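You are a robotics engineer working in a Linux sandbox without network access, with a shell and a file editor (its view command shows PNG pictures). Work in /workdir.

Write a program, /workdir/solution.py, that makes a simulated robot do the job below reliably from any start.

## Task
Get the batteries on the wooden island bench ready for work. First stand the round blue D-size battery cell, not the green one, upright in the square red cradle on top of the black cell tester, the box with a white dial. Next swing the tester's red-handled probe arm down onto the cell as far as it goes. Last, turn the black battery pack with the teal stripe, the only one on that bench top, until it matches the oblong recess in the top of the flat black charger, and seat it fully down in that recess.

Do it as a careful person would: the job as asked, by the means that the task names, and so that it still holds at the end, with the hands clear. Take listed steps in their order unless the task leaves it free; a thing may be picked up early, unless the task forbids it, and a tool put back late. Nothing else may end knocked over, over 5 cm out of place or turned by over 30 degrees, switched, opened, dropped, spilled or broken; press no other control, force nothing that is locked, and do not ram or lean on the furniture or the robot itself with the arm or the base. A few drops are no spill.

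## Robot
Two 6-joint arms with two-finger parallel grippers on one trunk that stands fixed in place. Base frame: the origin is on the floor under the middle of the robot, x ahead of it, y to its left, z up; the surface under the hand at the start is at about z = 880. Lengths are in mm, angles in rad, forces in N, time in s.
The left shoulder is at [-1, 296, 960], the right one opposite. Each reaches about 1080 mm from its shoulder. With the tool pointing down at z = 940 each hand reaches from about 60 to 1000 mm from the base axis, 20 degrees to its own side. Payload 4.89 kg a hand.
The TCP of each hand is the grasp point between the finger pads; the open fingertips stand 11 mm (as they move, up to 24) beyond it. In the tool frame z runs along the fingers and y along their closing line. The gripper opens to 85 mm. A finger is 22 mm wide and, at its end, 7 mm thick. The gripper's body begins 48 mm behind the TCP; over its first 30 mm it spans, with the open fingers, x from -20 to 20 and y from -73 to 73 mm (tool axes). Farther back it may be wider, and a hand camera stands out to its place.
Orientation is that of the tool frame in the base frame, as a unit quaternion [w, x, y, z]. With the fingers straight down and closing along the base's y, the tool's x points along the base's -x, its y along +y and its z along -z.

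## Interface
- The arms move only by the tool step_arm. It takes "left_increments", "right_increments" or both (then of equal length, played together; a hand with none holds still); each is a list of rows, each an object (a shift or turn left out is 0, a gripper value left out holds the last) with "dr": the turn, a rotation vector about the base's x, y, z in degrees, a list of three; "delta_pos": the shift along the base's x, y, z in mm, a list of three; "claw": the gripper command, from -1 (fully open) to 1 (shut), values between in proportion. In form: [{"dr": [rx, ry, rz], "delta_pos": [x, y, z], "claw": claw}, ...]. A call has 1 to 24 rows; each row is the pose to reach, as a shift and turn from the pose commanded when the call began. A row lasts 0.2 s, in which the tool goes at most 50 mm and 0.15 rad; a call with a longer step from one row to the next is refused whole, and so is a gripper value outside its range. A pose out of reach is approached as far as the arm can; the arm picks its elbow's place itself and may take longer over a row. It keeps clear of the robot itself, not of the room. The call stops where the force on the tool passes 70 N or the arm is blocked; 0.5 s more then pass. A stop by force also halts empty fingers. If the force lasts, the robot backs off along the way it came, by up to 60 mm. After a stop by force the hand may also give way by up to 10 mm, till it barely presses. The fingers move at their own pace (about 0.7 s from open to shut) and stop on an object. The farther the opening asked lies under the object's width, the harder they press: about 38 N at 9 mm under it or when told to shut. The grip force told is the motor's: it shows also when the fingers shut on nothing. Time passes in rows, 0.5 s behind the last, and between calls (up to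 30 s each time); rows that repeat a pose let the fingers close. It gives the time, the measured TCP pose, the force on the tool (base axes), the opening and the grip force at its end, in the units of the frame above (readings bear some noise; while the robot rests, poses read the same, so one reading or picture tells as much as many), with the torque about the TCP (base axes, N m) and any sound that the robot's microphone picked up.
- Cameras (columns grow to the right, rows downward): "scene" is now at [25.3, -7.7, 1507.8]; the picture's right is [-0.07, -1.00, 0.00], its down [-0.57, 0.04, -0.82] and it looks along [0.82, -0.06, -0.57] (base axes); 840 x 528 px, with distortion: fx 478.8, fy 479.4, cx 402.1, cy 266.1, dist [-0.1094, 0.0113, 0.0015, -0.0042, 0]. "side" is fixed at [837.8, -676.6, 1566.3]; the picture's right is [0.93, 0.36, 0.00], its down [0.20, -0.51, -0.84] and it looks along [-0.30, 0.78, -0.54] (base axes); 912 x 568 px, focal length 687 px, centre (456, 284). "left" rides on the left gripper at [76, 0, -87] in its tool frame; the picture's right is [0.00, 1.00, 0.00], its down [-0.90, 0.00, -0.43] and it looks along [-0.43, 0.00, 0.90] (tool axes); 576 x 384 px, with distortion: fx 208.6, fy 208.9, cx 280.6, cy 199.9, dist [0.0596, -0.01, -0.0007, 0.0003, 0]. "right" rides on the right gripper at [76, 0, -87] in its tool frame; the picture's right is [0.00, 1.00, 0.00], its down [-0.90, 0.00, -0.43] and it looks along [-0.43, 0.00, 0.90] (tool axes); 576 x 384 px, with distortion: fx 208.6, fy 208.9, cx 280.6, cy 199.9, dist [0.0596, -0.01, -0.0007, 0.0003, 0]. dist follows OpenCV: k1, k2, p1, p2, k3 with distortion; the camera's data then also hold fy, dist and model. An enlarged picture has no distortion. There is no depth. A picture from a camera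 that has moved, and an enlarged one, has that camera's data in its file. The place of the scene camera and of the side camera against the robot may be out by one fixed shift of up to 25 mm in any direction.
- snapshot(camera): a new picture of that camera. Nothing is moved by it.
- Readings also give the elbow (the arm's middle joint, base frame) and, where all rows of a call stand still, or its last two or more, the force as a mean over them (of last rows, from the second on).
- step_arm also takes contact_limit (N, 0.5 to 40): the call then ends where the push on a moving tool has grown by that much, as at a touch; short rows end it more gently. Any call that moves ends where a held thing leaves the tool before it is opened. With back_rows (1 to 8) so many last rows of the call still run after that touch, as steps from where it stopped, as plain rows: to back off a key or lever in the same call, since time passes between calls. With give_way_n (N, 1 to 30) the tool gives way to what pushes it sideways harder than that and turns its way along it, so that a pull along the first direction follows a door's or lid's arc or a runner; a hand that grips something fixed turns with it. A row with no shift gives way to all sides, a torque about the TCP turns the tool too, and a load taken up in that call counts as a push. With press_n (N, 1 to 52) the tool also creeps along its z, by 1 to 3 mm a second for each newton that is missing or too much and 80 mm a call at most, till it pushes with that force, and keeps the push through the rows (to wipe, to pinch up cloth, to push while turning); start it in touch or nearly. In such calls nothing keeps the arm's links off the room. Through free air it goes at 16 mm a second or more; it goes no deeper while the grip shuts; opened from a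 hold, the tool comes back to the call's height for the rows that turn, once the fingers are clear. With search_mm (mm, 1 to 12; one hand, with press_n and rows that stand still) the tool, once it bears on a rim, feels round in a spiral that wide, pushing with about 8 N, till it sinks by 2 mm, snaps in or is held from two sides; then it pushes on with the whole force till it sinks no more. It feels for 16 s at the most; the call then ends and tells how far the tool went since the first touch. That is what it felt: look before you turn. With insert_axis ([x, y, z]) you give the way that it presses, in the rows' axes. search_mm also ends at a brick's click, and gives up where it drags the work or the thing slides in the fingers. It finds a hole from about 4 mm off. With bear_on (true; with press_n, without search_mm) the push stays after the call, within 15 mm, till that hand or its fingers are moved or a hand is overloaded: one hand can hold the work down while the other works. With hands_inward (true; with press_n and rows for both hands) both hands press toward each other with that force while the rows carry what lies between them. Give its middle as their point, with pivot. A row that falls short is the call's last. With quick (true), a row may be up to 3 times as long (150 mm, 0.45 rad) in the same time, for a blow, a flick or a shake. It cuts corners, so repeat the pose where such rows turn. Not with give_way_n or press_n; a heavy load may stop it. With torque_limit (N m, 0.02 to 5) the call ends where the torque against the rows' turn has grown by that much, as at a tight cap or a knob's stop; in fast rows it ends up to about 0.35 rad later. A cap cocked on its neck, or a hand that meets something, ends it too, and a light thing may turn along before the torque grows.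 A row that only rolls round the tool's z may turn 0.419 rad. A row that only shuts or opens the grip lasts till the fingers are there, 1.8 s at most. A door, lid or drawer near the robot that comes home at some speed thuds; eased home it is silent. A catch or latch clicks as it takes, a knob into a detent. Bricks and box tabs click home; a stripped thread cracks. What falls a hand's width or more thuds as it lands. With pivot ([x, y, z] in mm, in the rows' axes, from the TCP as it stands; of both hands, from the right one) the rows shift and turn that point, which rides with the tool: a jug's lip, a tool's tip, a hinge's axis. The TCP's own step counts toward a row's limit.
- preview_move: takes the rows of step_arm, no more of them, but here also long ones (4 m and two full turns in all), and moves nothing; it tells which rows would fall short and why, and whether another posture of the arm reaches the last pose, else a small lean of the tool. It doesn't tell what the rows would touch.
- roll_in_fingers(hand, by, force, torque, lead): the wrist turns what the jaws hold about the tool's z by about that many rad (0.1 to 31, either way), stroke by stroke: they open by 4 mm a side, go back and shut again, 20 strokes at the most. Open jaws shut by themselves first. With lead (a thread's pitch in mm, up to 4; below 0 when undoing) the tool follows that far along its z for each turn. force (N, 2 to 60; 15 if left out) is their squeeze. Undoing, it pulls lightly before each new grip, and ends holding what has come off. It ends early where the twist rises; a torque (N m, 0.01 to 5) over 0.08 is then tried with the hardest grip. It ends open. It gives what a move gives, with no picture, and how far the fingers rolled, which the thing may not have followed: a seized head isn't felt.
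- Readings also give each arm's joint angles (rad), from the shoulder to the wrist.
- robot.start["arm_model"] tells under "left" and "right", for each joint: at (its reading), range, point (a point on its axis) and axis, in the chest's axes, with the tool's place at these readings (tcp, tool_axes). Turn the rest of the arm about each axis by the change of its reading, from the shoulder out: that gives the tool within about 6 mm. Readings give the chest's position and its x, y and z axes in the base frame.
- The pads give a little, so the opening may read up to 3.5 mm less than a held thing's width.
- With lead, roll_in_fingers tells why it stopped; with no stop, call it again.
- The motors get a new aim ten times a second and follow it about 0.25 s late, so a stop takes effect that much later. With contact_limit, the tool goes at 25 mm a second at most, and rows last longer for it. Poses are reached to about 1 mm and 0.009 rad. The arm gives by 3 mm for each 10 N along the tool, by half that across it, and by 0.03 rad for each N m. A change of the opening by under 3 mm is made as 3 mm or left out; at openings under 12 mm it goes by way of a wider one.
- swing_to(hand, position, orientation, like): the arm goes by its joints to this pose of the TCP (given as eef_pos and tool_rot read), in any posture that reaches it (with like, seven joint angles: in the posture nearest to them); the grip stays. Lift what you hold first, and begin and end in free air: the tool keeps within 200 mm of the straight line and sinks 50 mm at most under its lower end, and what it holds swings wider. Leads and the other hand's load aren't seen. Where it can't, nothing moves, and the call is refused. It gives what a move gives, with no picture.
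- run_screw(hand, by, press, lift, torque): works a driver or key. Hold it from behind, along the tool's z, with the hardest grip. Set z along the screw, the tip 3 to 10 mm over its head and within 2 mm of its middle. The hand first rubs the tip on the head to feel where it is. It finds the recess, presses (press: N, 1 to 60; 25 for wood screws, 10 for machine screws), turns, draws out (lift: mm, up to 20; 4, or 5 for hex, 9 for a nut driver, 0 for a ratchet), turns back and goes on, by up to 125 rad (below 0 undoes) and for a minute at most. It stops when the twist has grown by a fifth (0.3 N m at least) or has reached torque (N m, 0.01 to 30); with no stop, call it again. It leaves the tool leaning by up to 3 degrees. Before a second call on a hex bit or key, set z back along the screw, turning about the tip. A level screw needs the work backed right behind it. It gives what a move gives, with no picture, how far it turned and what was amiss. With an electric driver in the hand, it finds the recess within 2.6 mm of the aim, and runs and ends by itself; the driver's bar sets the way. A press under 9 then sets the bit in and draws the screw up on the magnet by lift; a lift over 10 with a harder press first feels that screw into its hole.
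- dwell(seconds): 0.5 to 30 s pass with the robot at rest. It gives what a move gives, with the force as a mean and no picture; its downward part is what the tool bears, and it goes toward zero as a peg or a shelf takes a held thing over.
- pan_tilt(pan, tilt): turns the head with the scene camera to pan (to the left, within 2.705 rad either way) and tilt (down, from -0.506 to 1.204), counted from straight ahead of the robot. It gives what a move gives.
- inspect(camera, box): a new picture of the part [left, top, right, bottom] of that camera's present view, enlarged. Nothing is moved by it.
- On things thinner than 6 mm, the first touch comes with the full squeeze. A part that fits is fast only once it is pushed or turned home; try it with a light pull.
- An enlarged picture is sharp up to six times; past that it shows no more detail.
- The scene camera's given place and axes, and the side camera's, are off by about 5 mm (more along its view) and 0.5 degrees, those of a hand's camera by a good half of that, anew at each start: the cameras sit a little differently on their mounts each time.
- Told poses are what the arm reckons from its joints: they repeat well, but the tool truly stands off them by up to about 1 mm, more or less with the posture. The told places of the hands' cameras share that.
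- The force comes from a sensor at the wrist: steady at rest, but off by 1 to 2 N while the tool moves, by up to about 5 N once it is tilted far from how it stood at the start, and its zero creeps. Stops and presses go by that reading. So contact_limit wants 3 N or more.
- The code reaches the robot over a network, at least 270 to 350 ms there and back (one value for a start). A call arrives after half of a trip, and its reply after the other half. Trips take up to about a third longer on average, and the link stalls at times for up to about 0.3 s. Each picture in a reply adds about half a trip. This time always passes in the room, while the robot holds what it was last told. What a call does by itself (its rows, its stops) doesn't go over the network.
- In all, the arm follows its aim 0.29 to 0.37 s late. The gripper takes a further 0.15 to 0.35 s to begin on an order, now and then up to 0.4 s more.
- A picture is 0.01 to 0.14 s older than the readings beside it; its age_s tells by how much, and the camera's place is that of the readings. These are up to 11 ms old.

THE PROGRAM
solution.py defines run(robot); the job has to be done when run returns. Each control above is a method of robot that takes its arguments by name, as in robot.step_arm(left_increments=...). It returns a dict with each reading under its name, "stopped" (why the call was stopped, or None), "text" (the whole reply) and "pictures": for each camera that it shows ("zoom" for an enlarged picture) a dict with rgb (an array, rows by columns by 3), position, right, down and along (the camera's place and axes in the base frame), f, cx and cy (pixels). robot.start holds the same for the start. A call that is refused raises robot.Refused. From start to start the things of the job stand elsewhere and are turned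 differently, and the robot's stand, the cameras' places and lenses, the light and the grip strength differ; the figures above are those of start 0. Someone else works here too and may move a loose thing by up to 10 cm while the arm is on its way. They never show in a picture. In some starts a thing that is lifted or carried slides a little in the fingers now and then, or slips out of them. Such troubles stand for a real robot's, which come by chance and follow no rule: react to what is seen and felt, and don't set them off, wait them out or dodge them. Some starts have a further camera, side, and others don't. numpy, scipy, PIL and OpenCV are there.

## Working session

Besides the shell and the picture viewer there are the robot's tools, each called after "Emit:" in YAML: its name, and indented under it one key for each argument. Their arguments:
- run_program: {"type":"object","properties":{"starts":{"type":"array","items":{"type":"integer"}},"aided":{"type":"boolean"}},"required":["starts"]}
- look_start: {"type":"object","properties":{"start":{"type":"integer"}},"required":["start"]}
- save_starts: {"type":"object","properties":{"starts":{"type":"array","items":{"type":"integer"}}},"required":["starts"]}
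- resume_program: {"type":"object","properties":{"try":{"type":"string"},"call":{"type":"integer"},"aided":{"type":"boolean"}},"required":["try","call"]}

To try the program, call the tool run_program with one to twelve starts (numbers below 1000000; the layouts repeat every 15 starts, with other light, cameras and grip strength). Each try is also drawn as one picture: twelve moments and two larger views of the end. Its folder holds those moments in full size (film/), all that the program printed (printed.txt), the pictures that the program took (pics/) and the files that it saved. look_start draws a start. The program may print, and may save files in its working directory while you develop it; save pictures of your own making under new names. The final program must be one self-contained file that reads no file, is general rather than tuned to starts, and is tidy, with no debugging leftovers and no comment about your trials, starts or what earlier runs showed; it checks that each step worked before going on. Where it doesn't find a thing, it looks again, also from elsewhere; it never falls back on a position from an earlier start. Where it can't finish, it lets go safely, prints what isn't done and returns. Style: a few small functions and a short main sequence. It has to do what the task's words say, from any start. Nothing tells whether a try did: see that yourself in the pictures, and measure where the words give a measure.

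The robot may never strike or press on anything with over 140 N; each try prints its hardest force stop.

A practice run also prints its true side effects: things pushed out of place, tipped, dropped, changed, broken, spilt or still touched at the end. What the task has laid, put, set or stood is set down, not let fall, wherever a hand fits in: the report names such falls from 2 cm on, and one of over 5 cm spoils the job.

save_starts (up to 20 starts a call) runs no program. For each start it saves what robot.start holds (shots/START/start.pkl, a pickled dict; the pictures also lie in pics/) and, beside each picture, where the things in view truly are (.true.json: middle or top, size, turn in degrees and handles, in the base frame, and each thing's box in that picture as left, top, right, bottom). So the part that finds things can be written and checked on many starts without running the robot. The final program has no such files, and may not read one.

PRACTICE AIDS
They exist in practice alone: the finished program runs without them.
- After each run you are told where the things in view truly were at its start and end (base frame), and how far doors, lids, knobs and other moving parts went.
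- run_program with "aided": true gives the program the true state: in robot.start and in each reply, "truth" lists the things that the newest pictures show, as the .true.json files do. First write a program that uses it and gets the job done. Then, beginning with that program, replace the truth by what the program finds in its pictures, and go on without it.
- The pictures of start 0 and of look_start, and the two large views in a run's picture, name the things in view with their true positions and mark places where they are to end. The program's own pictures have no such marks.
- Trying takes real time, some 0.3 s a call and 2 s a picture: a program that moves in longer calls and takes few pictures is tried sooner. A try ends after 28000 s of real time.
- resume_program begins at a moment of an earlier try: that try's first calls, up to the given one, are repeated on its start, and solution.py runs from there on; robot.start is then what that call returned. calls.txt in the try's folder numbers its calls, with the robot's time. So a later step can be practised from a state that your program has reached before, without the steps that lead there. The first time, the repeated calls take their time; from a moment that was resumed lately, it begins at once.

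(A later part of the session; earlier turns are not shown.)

View /tmp/m0.png

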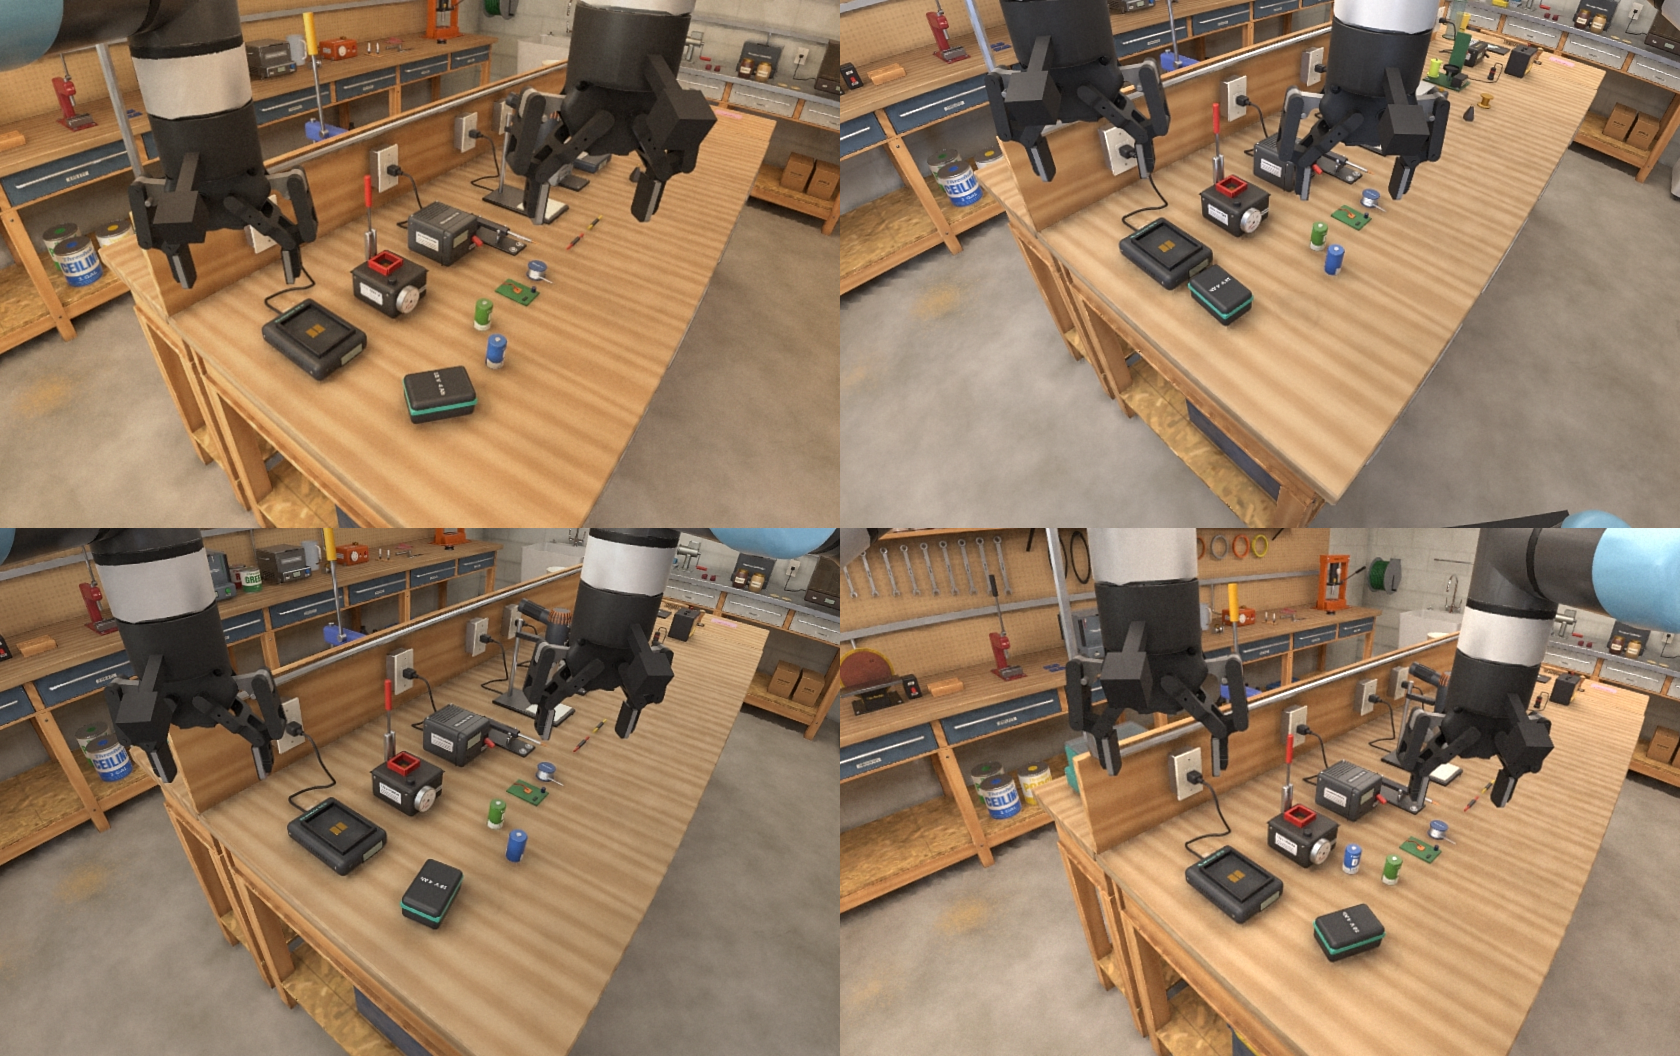

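View /tmp/m1.png

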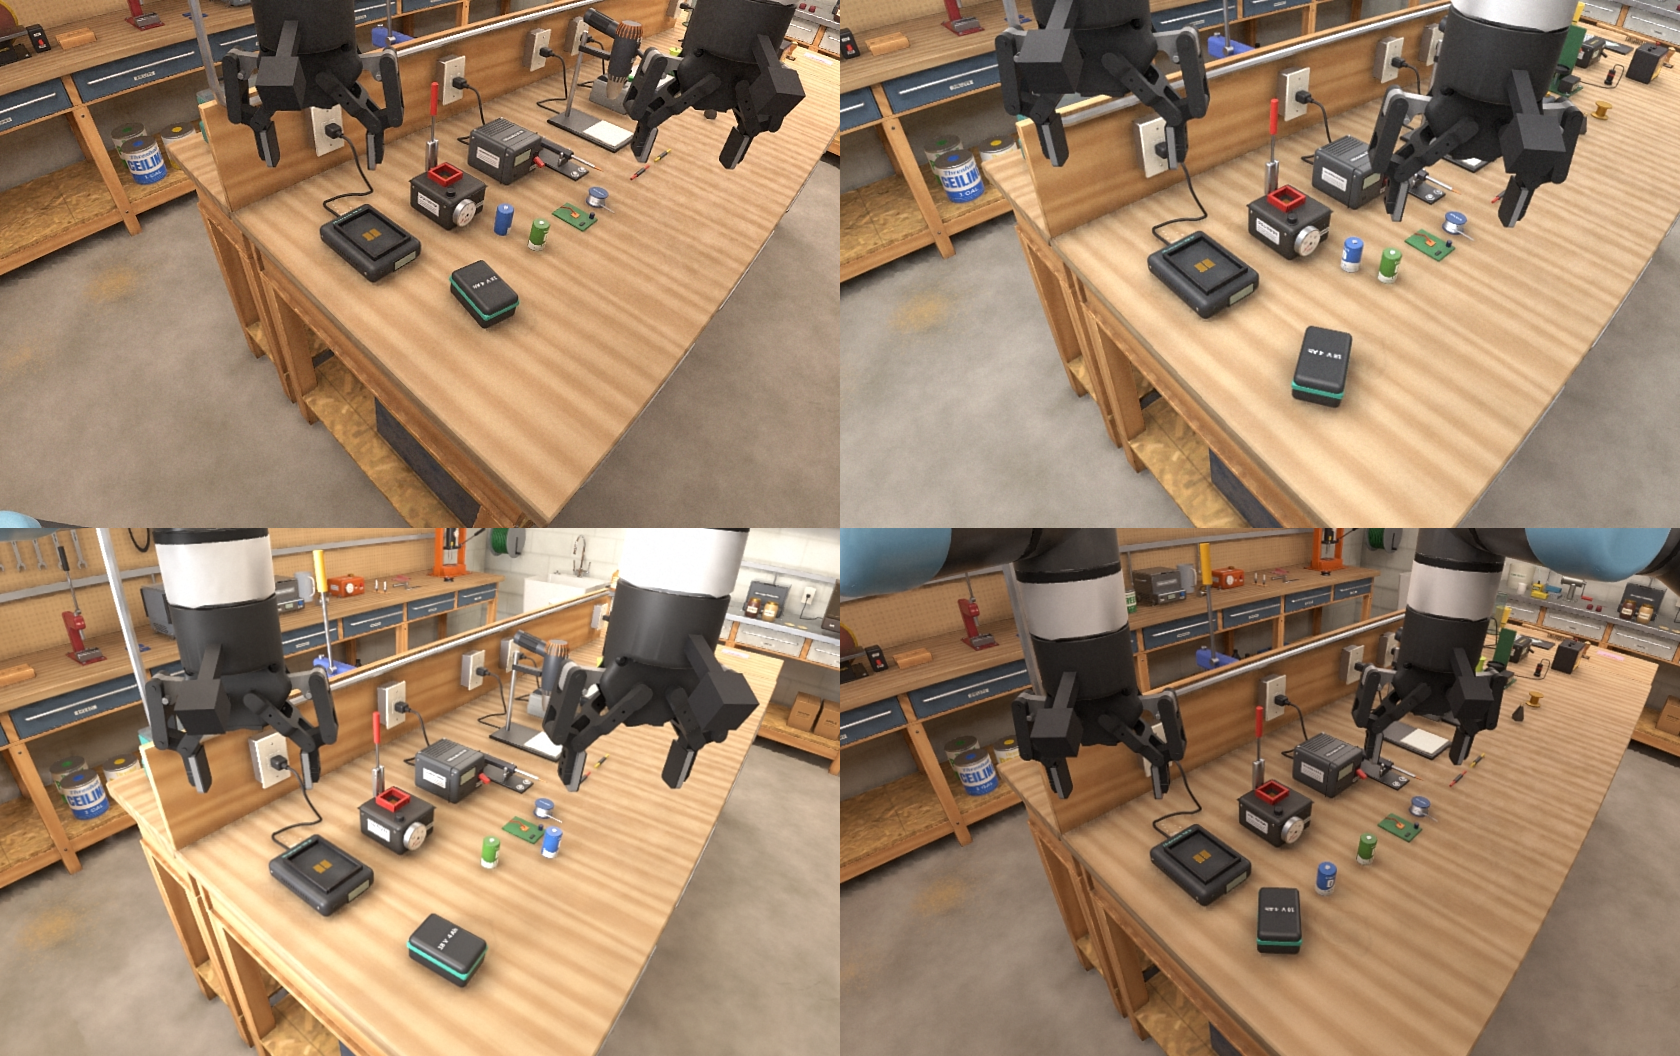

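View /tmp/m2.png

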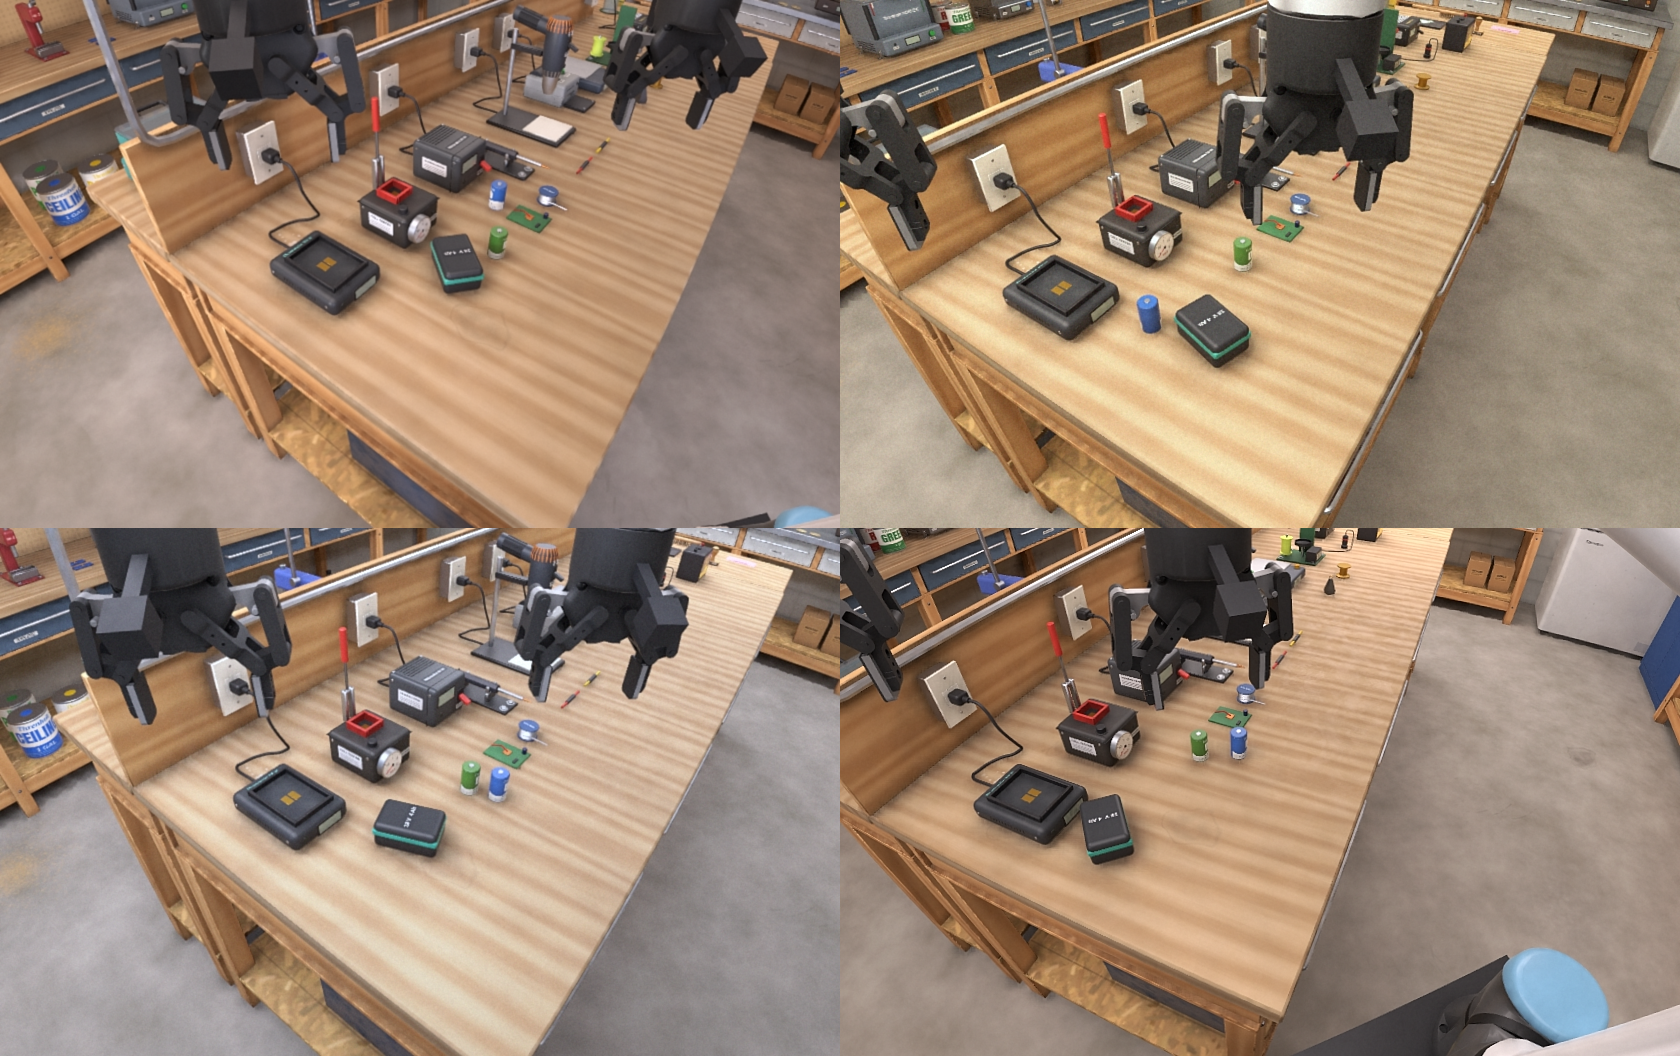

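View /tmp/m3.png

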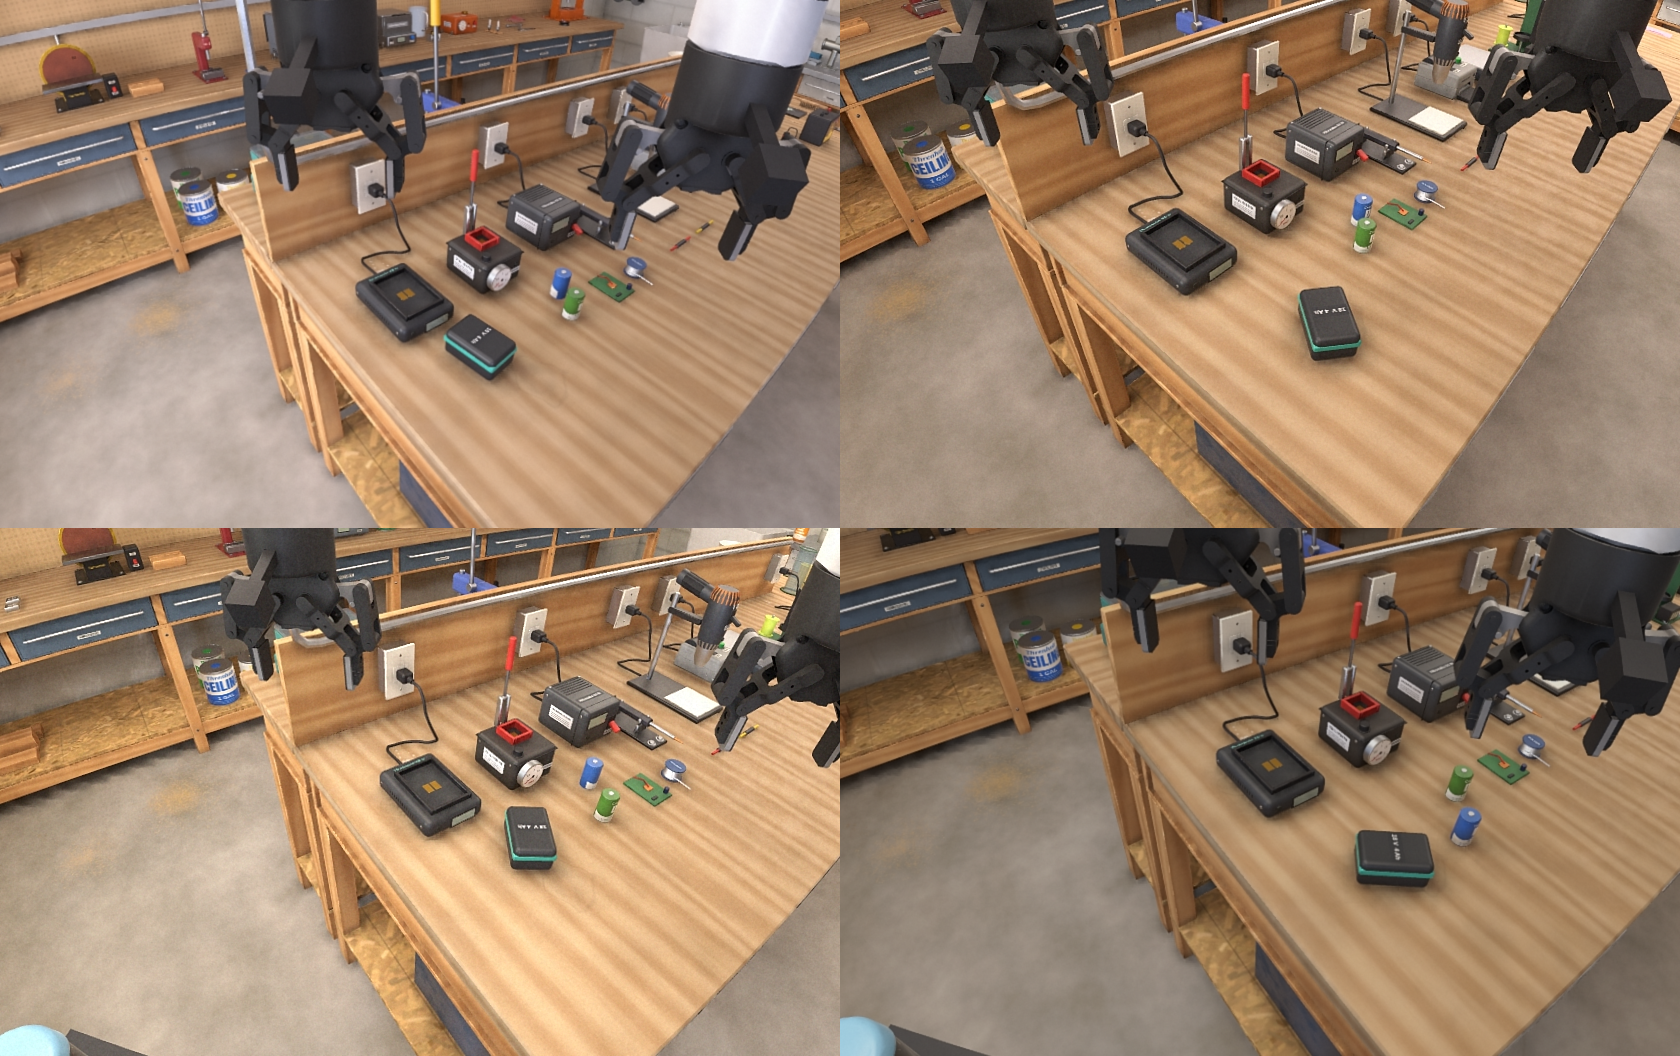

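```bash
cd /workdir; mkdir -p dev; cat > dev/base.py <<'E'
import numpy as np, cv2, pickle
from scipy.spatial.transform import Rotation as Rot

def tool_rot(yaw, lean=0.0, flip=False):
    """yaw: direction the tool leans toward (deg); camera is behind unless flip"""
    R0 = np.diag([-1.0, 1.0, -1.0])
    R = Rot.from_euler('z', yaw, degrees=True).as_matrix() @ Rot.from_euler('y', -lean, degrees=True).as_matrix() @ R0
    if flip: R = R @ np.diag([-1.0, -1.0, 1.0])
    return R

class Bot:
    def __init__(s, robot):
        s.r = robot; s.last = robot.start; s.log=[]
    def pose(s, h):
        q = s.last[h + '_tool_rot']
        return np.array(s.last[h + '_eef_pos'], float), Rot.from_quat([q[1], q[2], q[3], q[0]]).as_matrix()
    def rows(s, h, rows, **kw):
        s.last = s.r.step_arm(**{h + '_increments': rows}, **kw)
        return s.last
    def move(s, h, p, R=None, claw=None, step=40, turn=0.12, **kw):
        for _ in range(4):
            p0, R0 = s.pose(h)
            d = np.array(p, float) - p0
            w = np.zeros(3) if R is None else Rot.from_matrix(R @ R0.T).as_rotvec()
            n = max(1, int(np.ceil(max(np.linalg.norm(d) / step, np.linalg.norm(w) / turn))))
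            rows = [dict(delta_pos=(d * k / n).tolist(), dr=np.degrees(w * k / n).tolist()) for k in range(1, min(n, 24) + 1)]
            if claw is not None:
                for r in rows: r['claw'] = claw
            s.rows(h, rows, **kw)
            if n <= 24 or s.last['stopped']: break
        p1, R1 = s.pose(h)
        print('move', h, np.round(p, 1), 'err', np.round(p1 - p, 1), 'stopped', s.last['stopped'], 'F', s.last[h + '_wrist_force'], 'gap', s.last[h+'_finger_gap'], 't', s.last['clock'])
        return s.last
    def grip(s, h, claw):
        s.rows(h, [dict(claw=claw)])
        print('grip', s.last[h+'_finger_gap'], s.last[h+'_finger_force'])

def project(c, P):
    d = np.atleast_2d(P) - c['position']
    z = d @ c['along']; x = d @ c['right'] / z; y = d @ c['down'] / z
    if 'dist' in c:
        k1, k2, p1, p2, k3 = c['dist']; r = x * x + y * y
        g = 1 + k1 * r + k2 * r * r + k3 * r ** 3
        x, y = x * g + 2 * p1 * x * y + p2 * (r + 2 * x * x), y * g + p1 * (r + 2 * y * y) + 2 * p2 * x * y
    return np.c_[c['f'] * x + c['cx'], c.get('fy', c['f']) * y + c['cy']]
E
cat dev/base.py > solution.py; cat >> solution.py <<'E'

def zoom(b, cam, view, P, half):
    u, v = project(view, np.array(P, float))[0]
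    r = b.r.inspect(camera=cam, box=[int(u - half * 1.5), int(v - half), int(u + half * 1.5), int(v + half)])
    z = r['pictures']['zoom']
    print(cam, {k: (v if k != 'rgb' else v.shape) for k, v in z.items()}, list(r))
    return z

def run(robot):
    b = Bot(robot)
    T = {t['name']: t for t in robot.start['truth']} if isinstance(robot.start['truth'], list) else robot.start['truth']
    print(T)
    cr = np.array(T['cell tester cradle']['top']); dk = np.array(T['charger dock']['top'])
    for cam in ('scene', 'side'):
        v = robot.start['pictures'][cam]
        zoom(b, cam, v, cr + [10, 10, 60], 80)
        zoom(b, cam, v, dk, 55)
        zoom(b, cam, v, T['battery pack']['centre'], 48)
    r = b.move('left', dk + [-30, 30, 200], tool_rot(-45))
    print(r['text'], list(r['pictures']))
    r = robot.snapshot(camera='left'); print(r['text'])
    zoom(b, 'left', r['pictures']['left'], dk, 70)
    b.move('left', [400, 300, 1200], tool_rot(0))
    b.move('right', cr + [-70, -70, 200], tool_rot(45, 25))
    b.move('right', cr + [-40, -40, 110], tool_rot(45, 25))
    r = robot.snapshot(camera='right')
    zoom(b, 'right', r['pictures']['right'], cr, 70)
    print(robot.preview_move(right_increments=[dict(delta_pos=[200, 100, 0])])['text'])
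E
```

```text
(no output)
```

Emit:
run_program:
  starts: [0]
  aided: true

```text
start 0: the program ran to its end; ended at 16 s after 15 calls; force stops 0; side effects: cell tester probe was not taken as far as it goes; picture: runs/002_start0/film.png
truly, at the start (base frame, mm): blue d cell middle [610.0, -211.0, 910.0], turned -36.0 degrees; cell tester cradle top [824.0, -25.0, 955.0], turned -45.0 degrees; cell tester probe middle [853.0, 4.0, 1100.0], turned to 0.0 degrees (shut 0.0, open 90.0); battery pack middle [525.0, -97.0, 906.0], turned -172.0 degrees; charger dock top [677.0, 111.0, 920.0], turned -45.0 degrees
truly, at the end (base frame, mm): blue d cell middle [610.0, -211.0, 910.0], turned -36.0 degrees; cell tester cradle top [824.0, -25.0, 955.0], turned -45.0 degrees; cell tester probe middle [853.0, 4.0, 1100.0], turned to 0.0 degrees (shut 0.0, open 90.0); battery pack middle [525.0, -97.0, 906.0], turned -172.0 degrees; charger dock top [677.0, 111.0, 920.0], turned -45.0 degrees; cell test button middle [764.0, -35.0, 962.0], slid to -0.0 (shut 0.0, open 5.0); cell tester middle [812.0, -37.0, 952.0], turned -45.0 degrees; green d cell middle [711.0, -208.0, 910.0], turned -45.0 degrees; pack charger middle [682.0, 117.0, 906.0], turned -45.0 degrees; soldering station middle [994.0, -166.0, 927.0], turned -45.0 degrees; pack charger cord middle [835.0, 180.0, 919.0]; soldering station switch middle [964.0, -246.0, 919.0], turned to -0.0 degrees (shut 0.0, open 50.0); trailer lamp board middle [810.0, -307.0, 889.0], turned -45.0 degrees; pack charger plug middle [902.0, 209.0, 1010.0], turned -45.0 degrees; reel of solder wire middle [857.0, -379.0, 894.0], turned -140.0 degrees; soldering station cord middle [1119.0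, -105.0, 921.0]
truly, parts that move: cell tester probe turns from 0 (shut) to 90 (open) degrees: 0 at the start, 0 to 0 on the way, 0 at the end; cell test button slides from 0 (shut) to 5 (open) mm: -0 at the start, -0 to -0 on the way, -0 at the end; soldering station switch turns from 0 (shut) to 50 (open) degrees: -0 at the start, -0 to -0 on the way, -0 at the end
of its own', 'truth', 'pictures']
side {'position': array([ 837.8, -676.6, 1566.3]), 'right': array([0.9329, 0.3602, 0.    ]), 'down': array([ 0.1958, -0.5071, -0.8393]), 'along': array([-0.3023,  0.783 , -0.5436]), 'f': 4062.2, 'cx': 828.8, 'cy': -603.5, 'age_s': 0.042, 'rgb': (568, 912, 3)} ['stopped', 'text', '5.92 times; it has an f, cx and cy of its own', 'truth', 'pictures']
move left [ 647.  141. 1120.] err [ 0.3 -0.4  0.1] stopped None F [-0.7, 0.2, -0.5] gap 85.3 t 5.9
clock: 5.9
left_eef_pos: [647.3, 140.6, 1120.1]
left_tool_rot: [-0.002, 0.384, 0.923, -0.002]
left_wrist_force: [-0.7, 0.2, -0.5]
left_ft_torque: [-0.04, -0.09, 0.0]
left_finger_gap: 85.3
left_finger_force: 0.1
left_joint angles: [0.236, 0.349, 0.0, 1.213, 1.559, 1.567, -0.553]
left_elbow: [199.9, 379.0, 1359.0]
right_eef_pos: [343.4, -180.3, 1338.9]
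right_tool_rot: [0.001, -0.001, 1.0, 0.0]
right_wrist_force: [-0.5, 0.1, 0.3]
right_ft_torque: [-0.03, -0.05, 0.0]
right_finger_gap: 85.3
right_finger_force: 0.1
right_joint angles: [0.333, -0.209, 0.0, 1.23, 1.023, 1.573, 0.332]
right_elbow: [-26.0, -442.0, 1375.9]
left joints allow a turn about the tool's z of: [2.443, -3.491]
chest position: [-0.4, -0.1, 960.0]
chest axes: [[1.0, -0.0001, 0.0002], [0.0001, 1.0, 0.0001], [-0.0002, -0.0001, 1.0]]
head pan, tilt: [-0.068, 0.609] []
taken
left {'position': array([ 594.3,  194.5, 1206.6]), 'right': array([ 0.709 ,  0.7052, -0.0034]), 'down': array([ 0.6378, -0.6392,  0.4296]), 'along': array([ 0.3007, -0.3068, -0.903 ]), 'f': 577.4, 'cx': 287.0, 'cy': 224.1, 'age_s': 0.056, 'rgb': (384, 576, 3)} ['stopped', 'text', '2.77 times; it has an f, cx and cy of its own', 'truth', 'pictures']
move left [ 400  300 1200] err [-0.4  0.7 -0.2] stopped None F [0.4, -0.6, -0.1] gap 85.3 t 9.6
move right [ 754.  -95. 1155.] err [-0.8 -0.4  0. ] stopped None F [0.0, -0.2, 1.1] gap 85.3 t 13.1
move right [ 784.  -65. 1065.] err [-0.2  0.3 -0.2] stopped None F [0.8, -0.3, 0.6] gap 85.3 t 14.6
right {'position': array([ 709.4, -140.7, 1111.2]), 'right': array([-7.063e-01,  7.079e-01,  5.000e-04]), 'down': array([0.4498, 0.4482, 0.7725]), 'along': array([ 0.5467,  0.5459, -0.635 ]), 'f': 577.4, 'cx': 287.0, 'cy': 237.6, 'age_s': 0.052, 'rgb': (384, 576, 3)} ['stopped', 'text', '2.77 times; it has an f, cx and cy of its own', 'truth', 'pictures']
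right hand would fall short: row 1 (row 1: joint 3 at its end (1 is at the shoulder); short by 65.0 mm and 0.0 rad; no clear posture reaches the last pose from here)
```

```bash
cd /workdir; ls -R runs; cat runs/002_start0/calls.txt; head -c 1500 runs/002_start0/printed.txt
```

```text
runs:
002_start0

runs/002_start0:
calls.txt
film
film.png
pics
printed.txt
solution.py

runs/002_start0/film:
00_0s.png
01_0s.png
02_6s.png
03_6s.png
04_6s.png
05_6s.png
06_13s.png
07_13s.png
08_13s.png
09_13s.png
10_16s.png
11_16s.png

runs/002_start0/pics:
000_left.json
000_left.png
000_right.json
000_right.png
000_scene.json
000_scene.png
000_side.json
000_side.png
001_zoom.json
001_zoom.png
002_zoom.json
002_zoom.png
003_zoom.json
003_zoom.png
004_zoom.json
004_zoom.png
005_zoom.json
005_zoom.png
006_zoom.json
006_zoom.png
009_left.json
009_left.png
010_zoom.json
010_zoom.png
015_right.json
015_right.png
016_zoom.json
016_zoom.png
1 0.2 s inspect
2 0.8 s inspect
3 1.4 s inspect
4 1.9 s inspect
5 2.5 s inspect
6 3.1 s inspect
7 5.9 s step_arm
8 6.3 s snapshot
9 6.9 s inspect
10 9.6 s step_arm
11 13.1 s step_arm
12 14.6 s step_arm
13 15.0 s snapshot
14 15.5 s inspect
15 16.0 s preview_move
{'blue d cell': {'name': 'blue d cell', 'centre': [610.0, -211.0, 910.0], 'size': [33.0, 33.0, 60.0], 'yaw': -36.0, 'tilt': 0, 'foot_top_z': [880.0, 940.0]}, 'cell tester cradle': {'name': 'cell tester cradle', 'top': [824.0, -25.0, 955.0], 'size': [39.0, 39.0], 'yaw': -45.0}, 'cell tester probe': {'name': 'cell tester probe', 'centre': [853.0, 4.0, 1100.0], 'handles': [[853.0, 4.0, 1111.0]], 'moves': 'turns', 'axis': [0.71, -0.71, 0.0], 'pivot': [853.0, 4.0, 1017.0], 'now': 0.0, 'shut_open': [0.0, 90.0]}, 'battery pack': {'name': 'battery pack', 'centre': [525.0, -97.0, 906.0], 'size': [70.0, 106.0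, 52.0], 'yaw': -172.0, 'tilt': 0, 'foot_top_z': [880.0, 932.0]}, 'charger dock': {'name': 'charger dock', 'top': [677.0, 111.0, 920.0], 'size': [76.0, 112.0], 'yaw': -45.0}}
scene {'position': array([  25.3,   -7.7, 1507.8]), 'right': array([-0.0686, -0.9976,  0.    ]), 'down': array([-0.5704,  0.0392, -0.8204]), 'along': array([ 0.8185, -0.0563, -0.5718]), 'f': 1556.2, 'cx': 502.1, 'cy': 362.7, 'age_s': 0.049, 'rgb': (526, 840, 3)} ['stopped', 'text', '3.25 times; it has an f, cx and cy of its own', 'truth', 'pictures']
scene {'position': array([  25.3,   -7.7, 1507.8]), 'right': array([-0.0686, -0.9976,  0.    ]), 'down': array([-0.5704,  0.0392, -0.8204]), 'along': array([ 0.8185, -0.0563, -0.5718]), 'f': 2251.4, 'cx': 851.8, 'cy': -37.1, 'age_s': 0.034, 'rgb': (526, 840, 3)} ['stopped', 'text', '4.70 times; it has an f, cx and cy of its own', 'truth', 'pictures']
scene {'posit
```

```bash
cd /workdir; cat > dev/mont.py <<'E'
import sys
from PIL import Image, ImageDraw
def mont(files, out, cols=2, w=None, labels=None):
    ims=[Image.open(f).convert('RGB') if isinstance(f,str) else Image.fromarray(f) for f in files]
    if w: ims=[i.resize((w,int(i.height*w/i.width)),Image.LANCZOS) for i in ims]
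    W=max(i.width for i in ims);H=max(i.height for i in ims)
    M=Image.new('RGB',(W*cols,H*((len(ims)+cols-1)//cols)))
    for k,i in enumerate(ims):
        M.paste(i,((k%cols)*W,(k//cols)*H))
        lab = labels[k] if labels else (files[k].replace('runs/','').replace('/pics','') if isinstance(files[k],str) else str(k))
        ImageDraw.Draw(M).text(((k%cols)*W+3,(k//cols)*H+3),lab,fill=(255,255,0))
    M.save(out)
if __name__=='__main__':
    mont(sys.argv[4:],sys.argv[1],int(sys.argv[2]),int(sys.argv[3]) or None)
E
P=runs/002_start0/pics; python3 dev/mont.py /tmp/a.png 2 800 $P/00[1-6]_zoom.png; python3 dev/mont.py /tmp/b.png 2 0 $P/009_left.png $P/010_zoom.png $P/015_right.png $P/016_zoom.png
```

```text
(no output)
```

View /tmp/a.png

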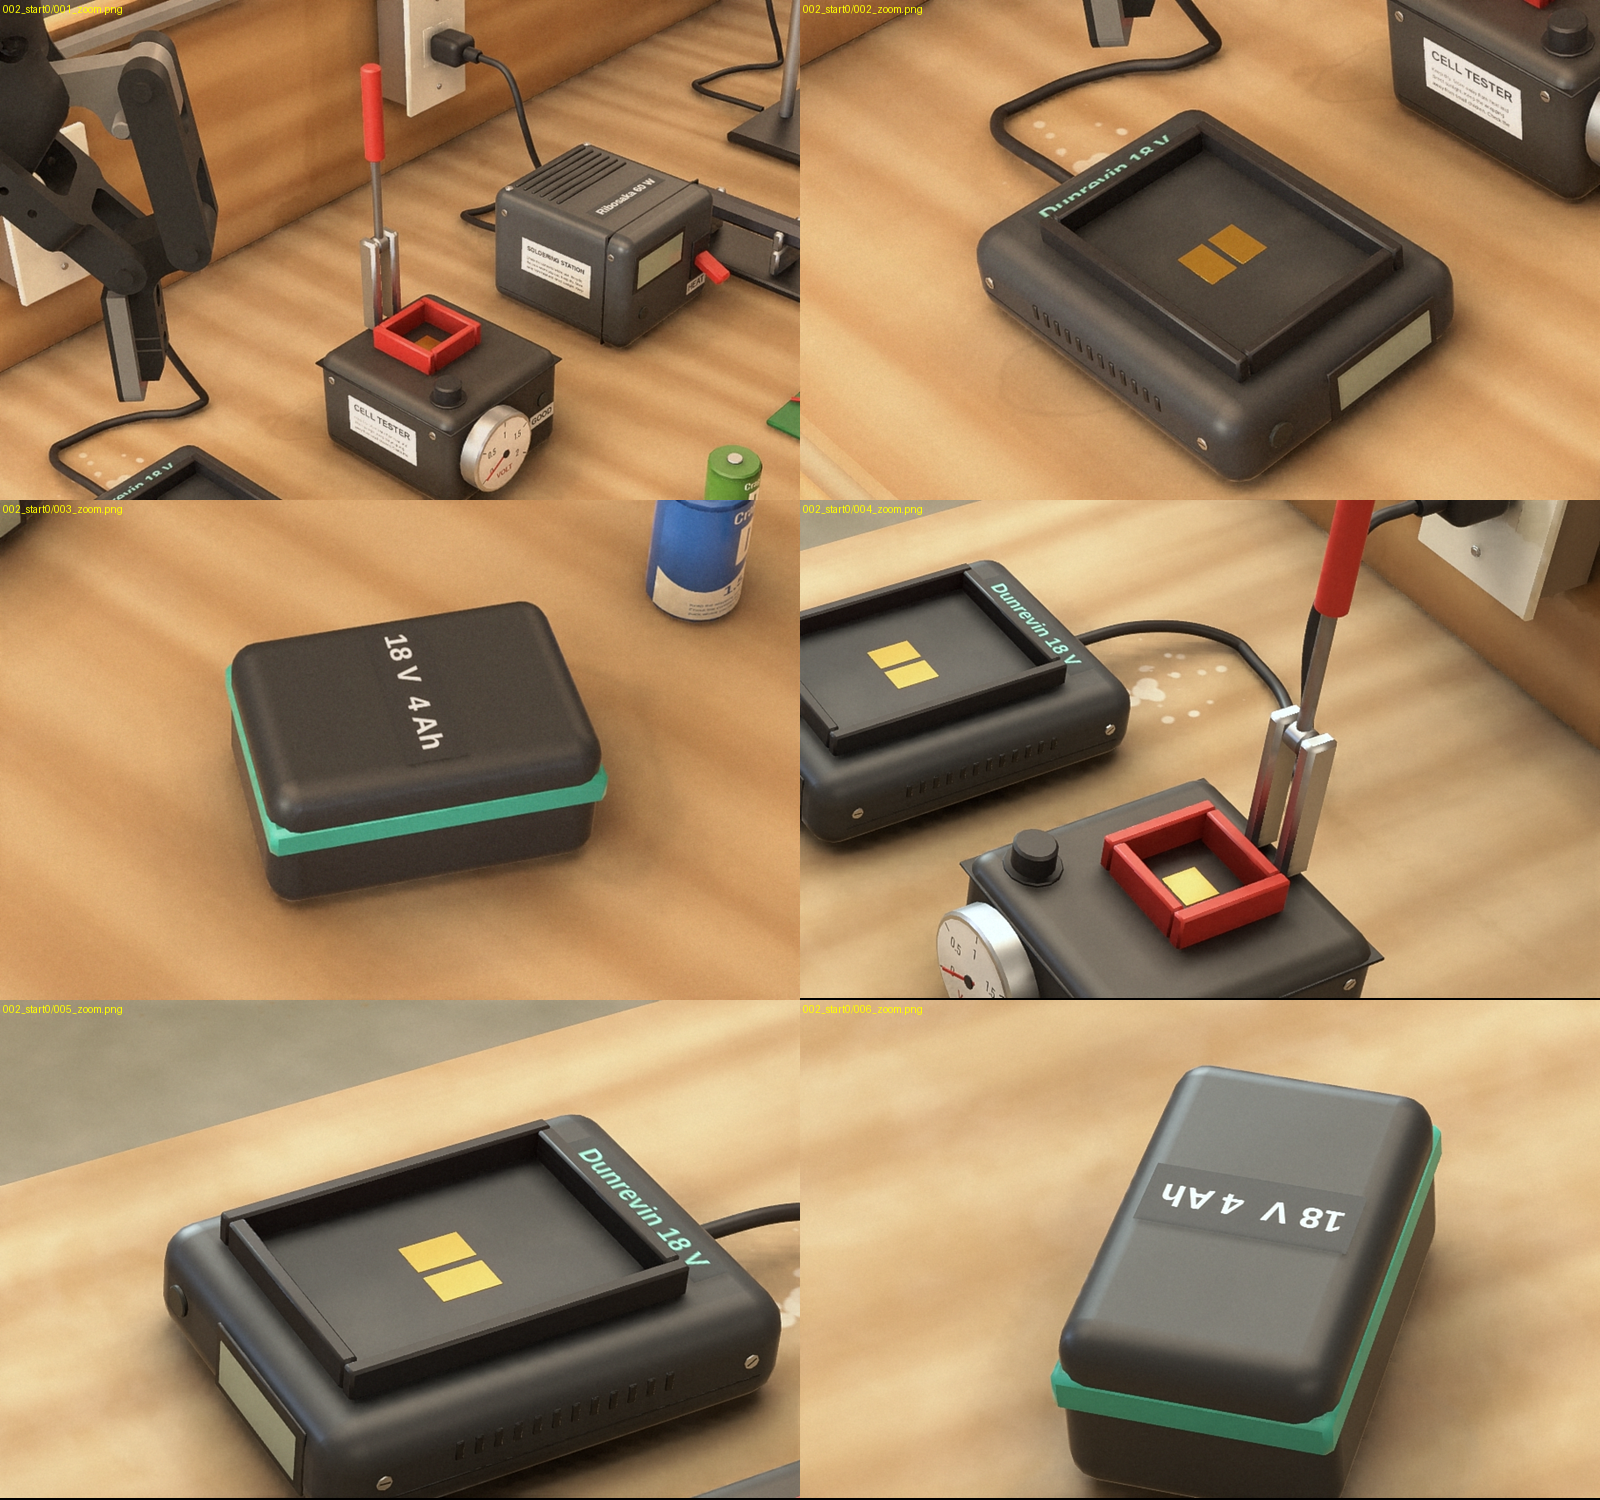

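View /tmp/b.png

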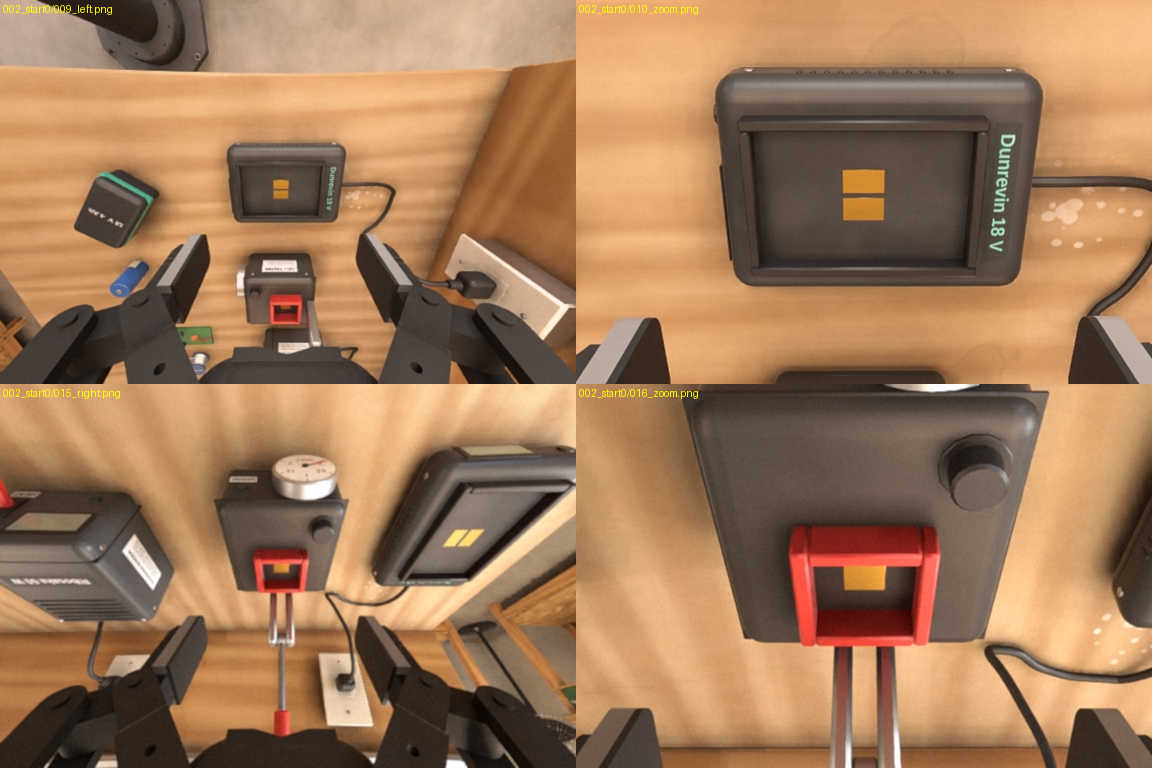

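```bash
cd /workdir; cat > /tmp/f.py <<'E'
import sys; sys.path.insert(0,'dev')
import pickle, numpy as np, cv2
from mont import mont
ims=[]
for i in range(12):
    s=pickle.load(open(f'shots/{i}/start.pkl','rb'))
    for c in ('right',):
        p=s['pictures'][c]; print(i,c,p['f'],p['cx'],p['cy'],p['dist'], s[c+'_finger_gap'])
        ims.append(cv2.resize(p['rgb'][210:320,150:420],None,fx=2,fy=2,interpolation=cv2.INTER_CUBIC))
mont(ims,'/tmp/a.png',3)
E
python3 /tmp/f.py
```

```text
0 right 208.6 280.6 199.9 [ 0.0596 -0.01   -0.0007  0.0003  0.    ] 85.3
1 right 208.6 280.6 199.9 [ 0.0596 -0.01   -0.0007  0.0003  0.    ] 85.2
2 right 208.6 280.6 199.9 [ 0.0596 -0.01   -0.0007  0.0003  0.    ] 85.3
3 right 208.6 280.6 199.9 [ 0.0596 -0.01   -0.0007  0.0003  0.    ] 85.1
4 right 208.6 280.6 199.9 [ 0.0596 -0.01   -0.0007  0.0003  0.    ] 85.1
5 right 208.6 280.6 199.9 [ 0.0596 -0.01   -0.0007  0.0003  0.    ] 85.3
6 right 208.6 280.6 199.9 [ 0.0596 -0.01   -0.0007  0.0003  0.    ] 85.2
7 right 208.6 280.6 199.9 [ 0.0596 -0.01   -0.0007  0.0003  0.    ] 85.2
8 right 208.6 280.6 199.9 [ 0.0596 -0.01   -0.0007  0.0003  0.    ] 85.1
9 right 208.6 280.6 199.9 [ 0.0596 -0.01   -0.0007  0.0003  0.    ] 85.2
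10 right 208.6 280.6 199.9 [ 0.0596 -0.01   -0.0007  0.0003  0.    ] 85.2
11 right 208.6 280.6 199.9 [ 0.0596 -0.01   -0.0007  0.0003  0.    ] 85.3
```

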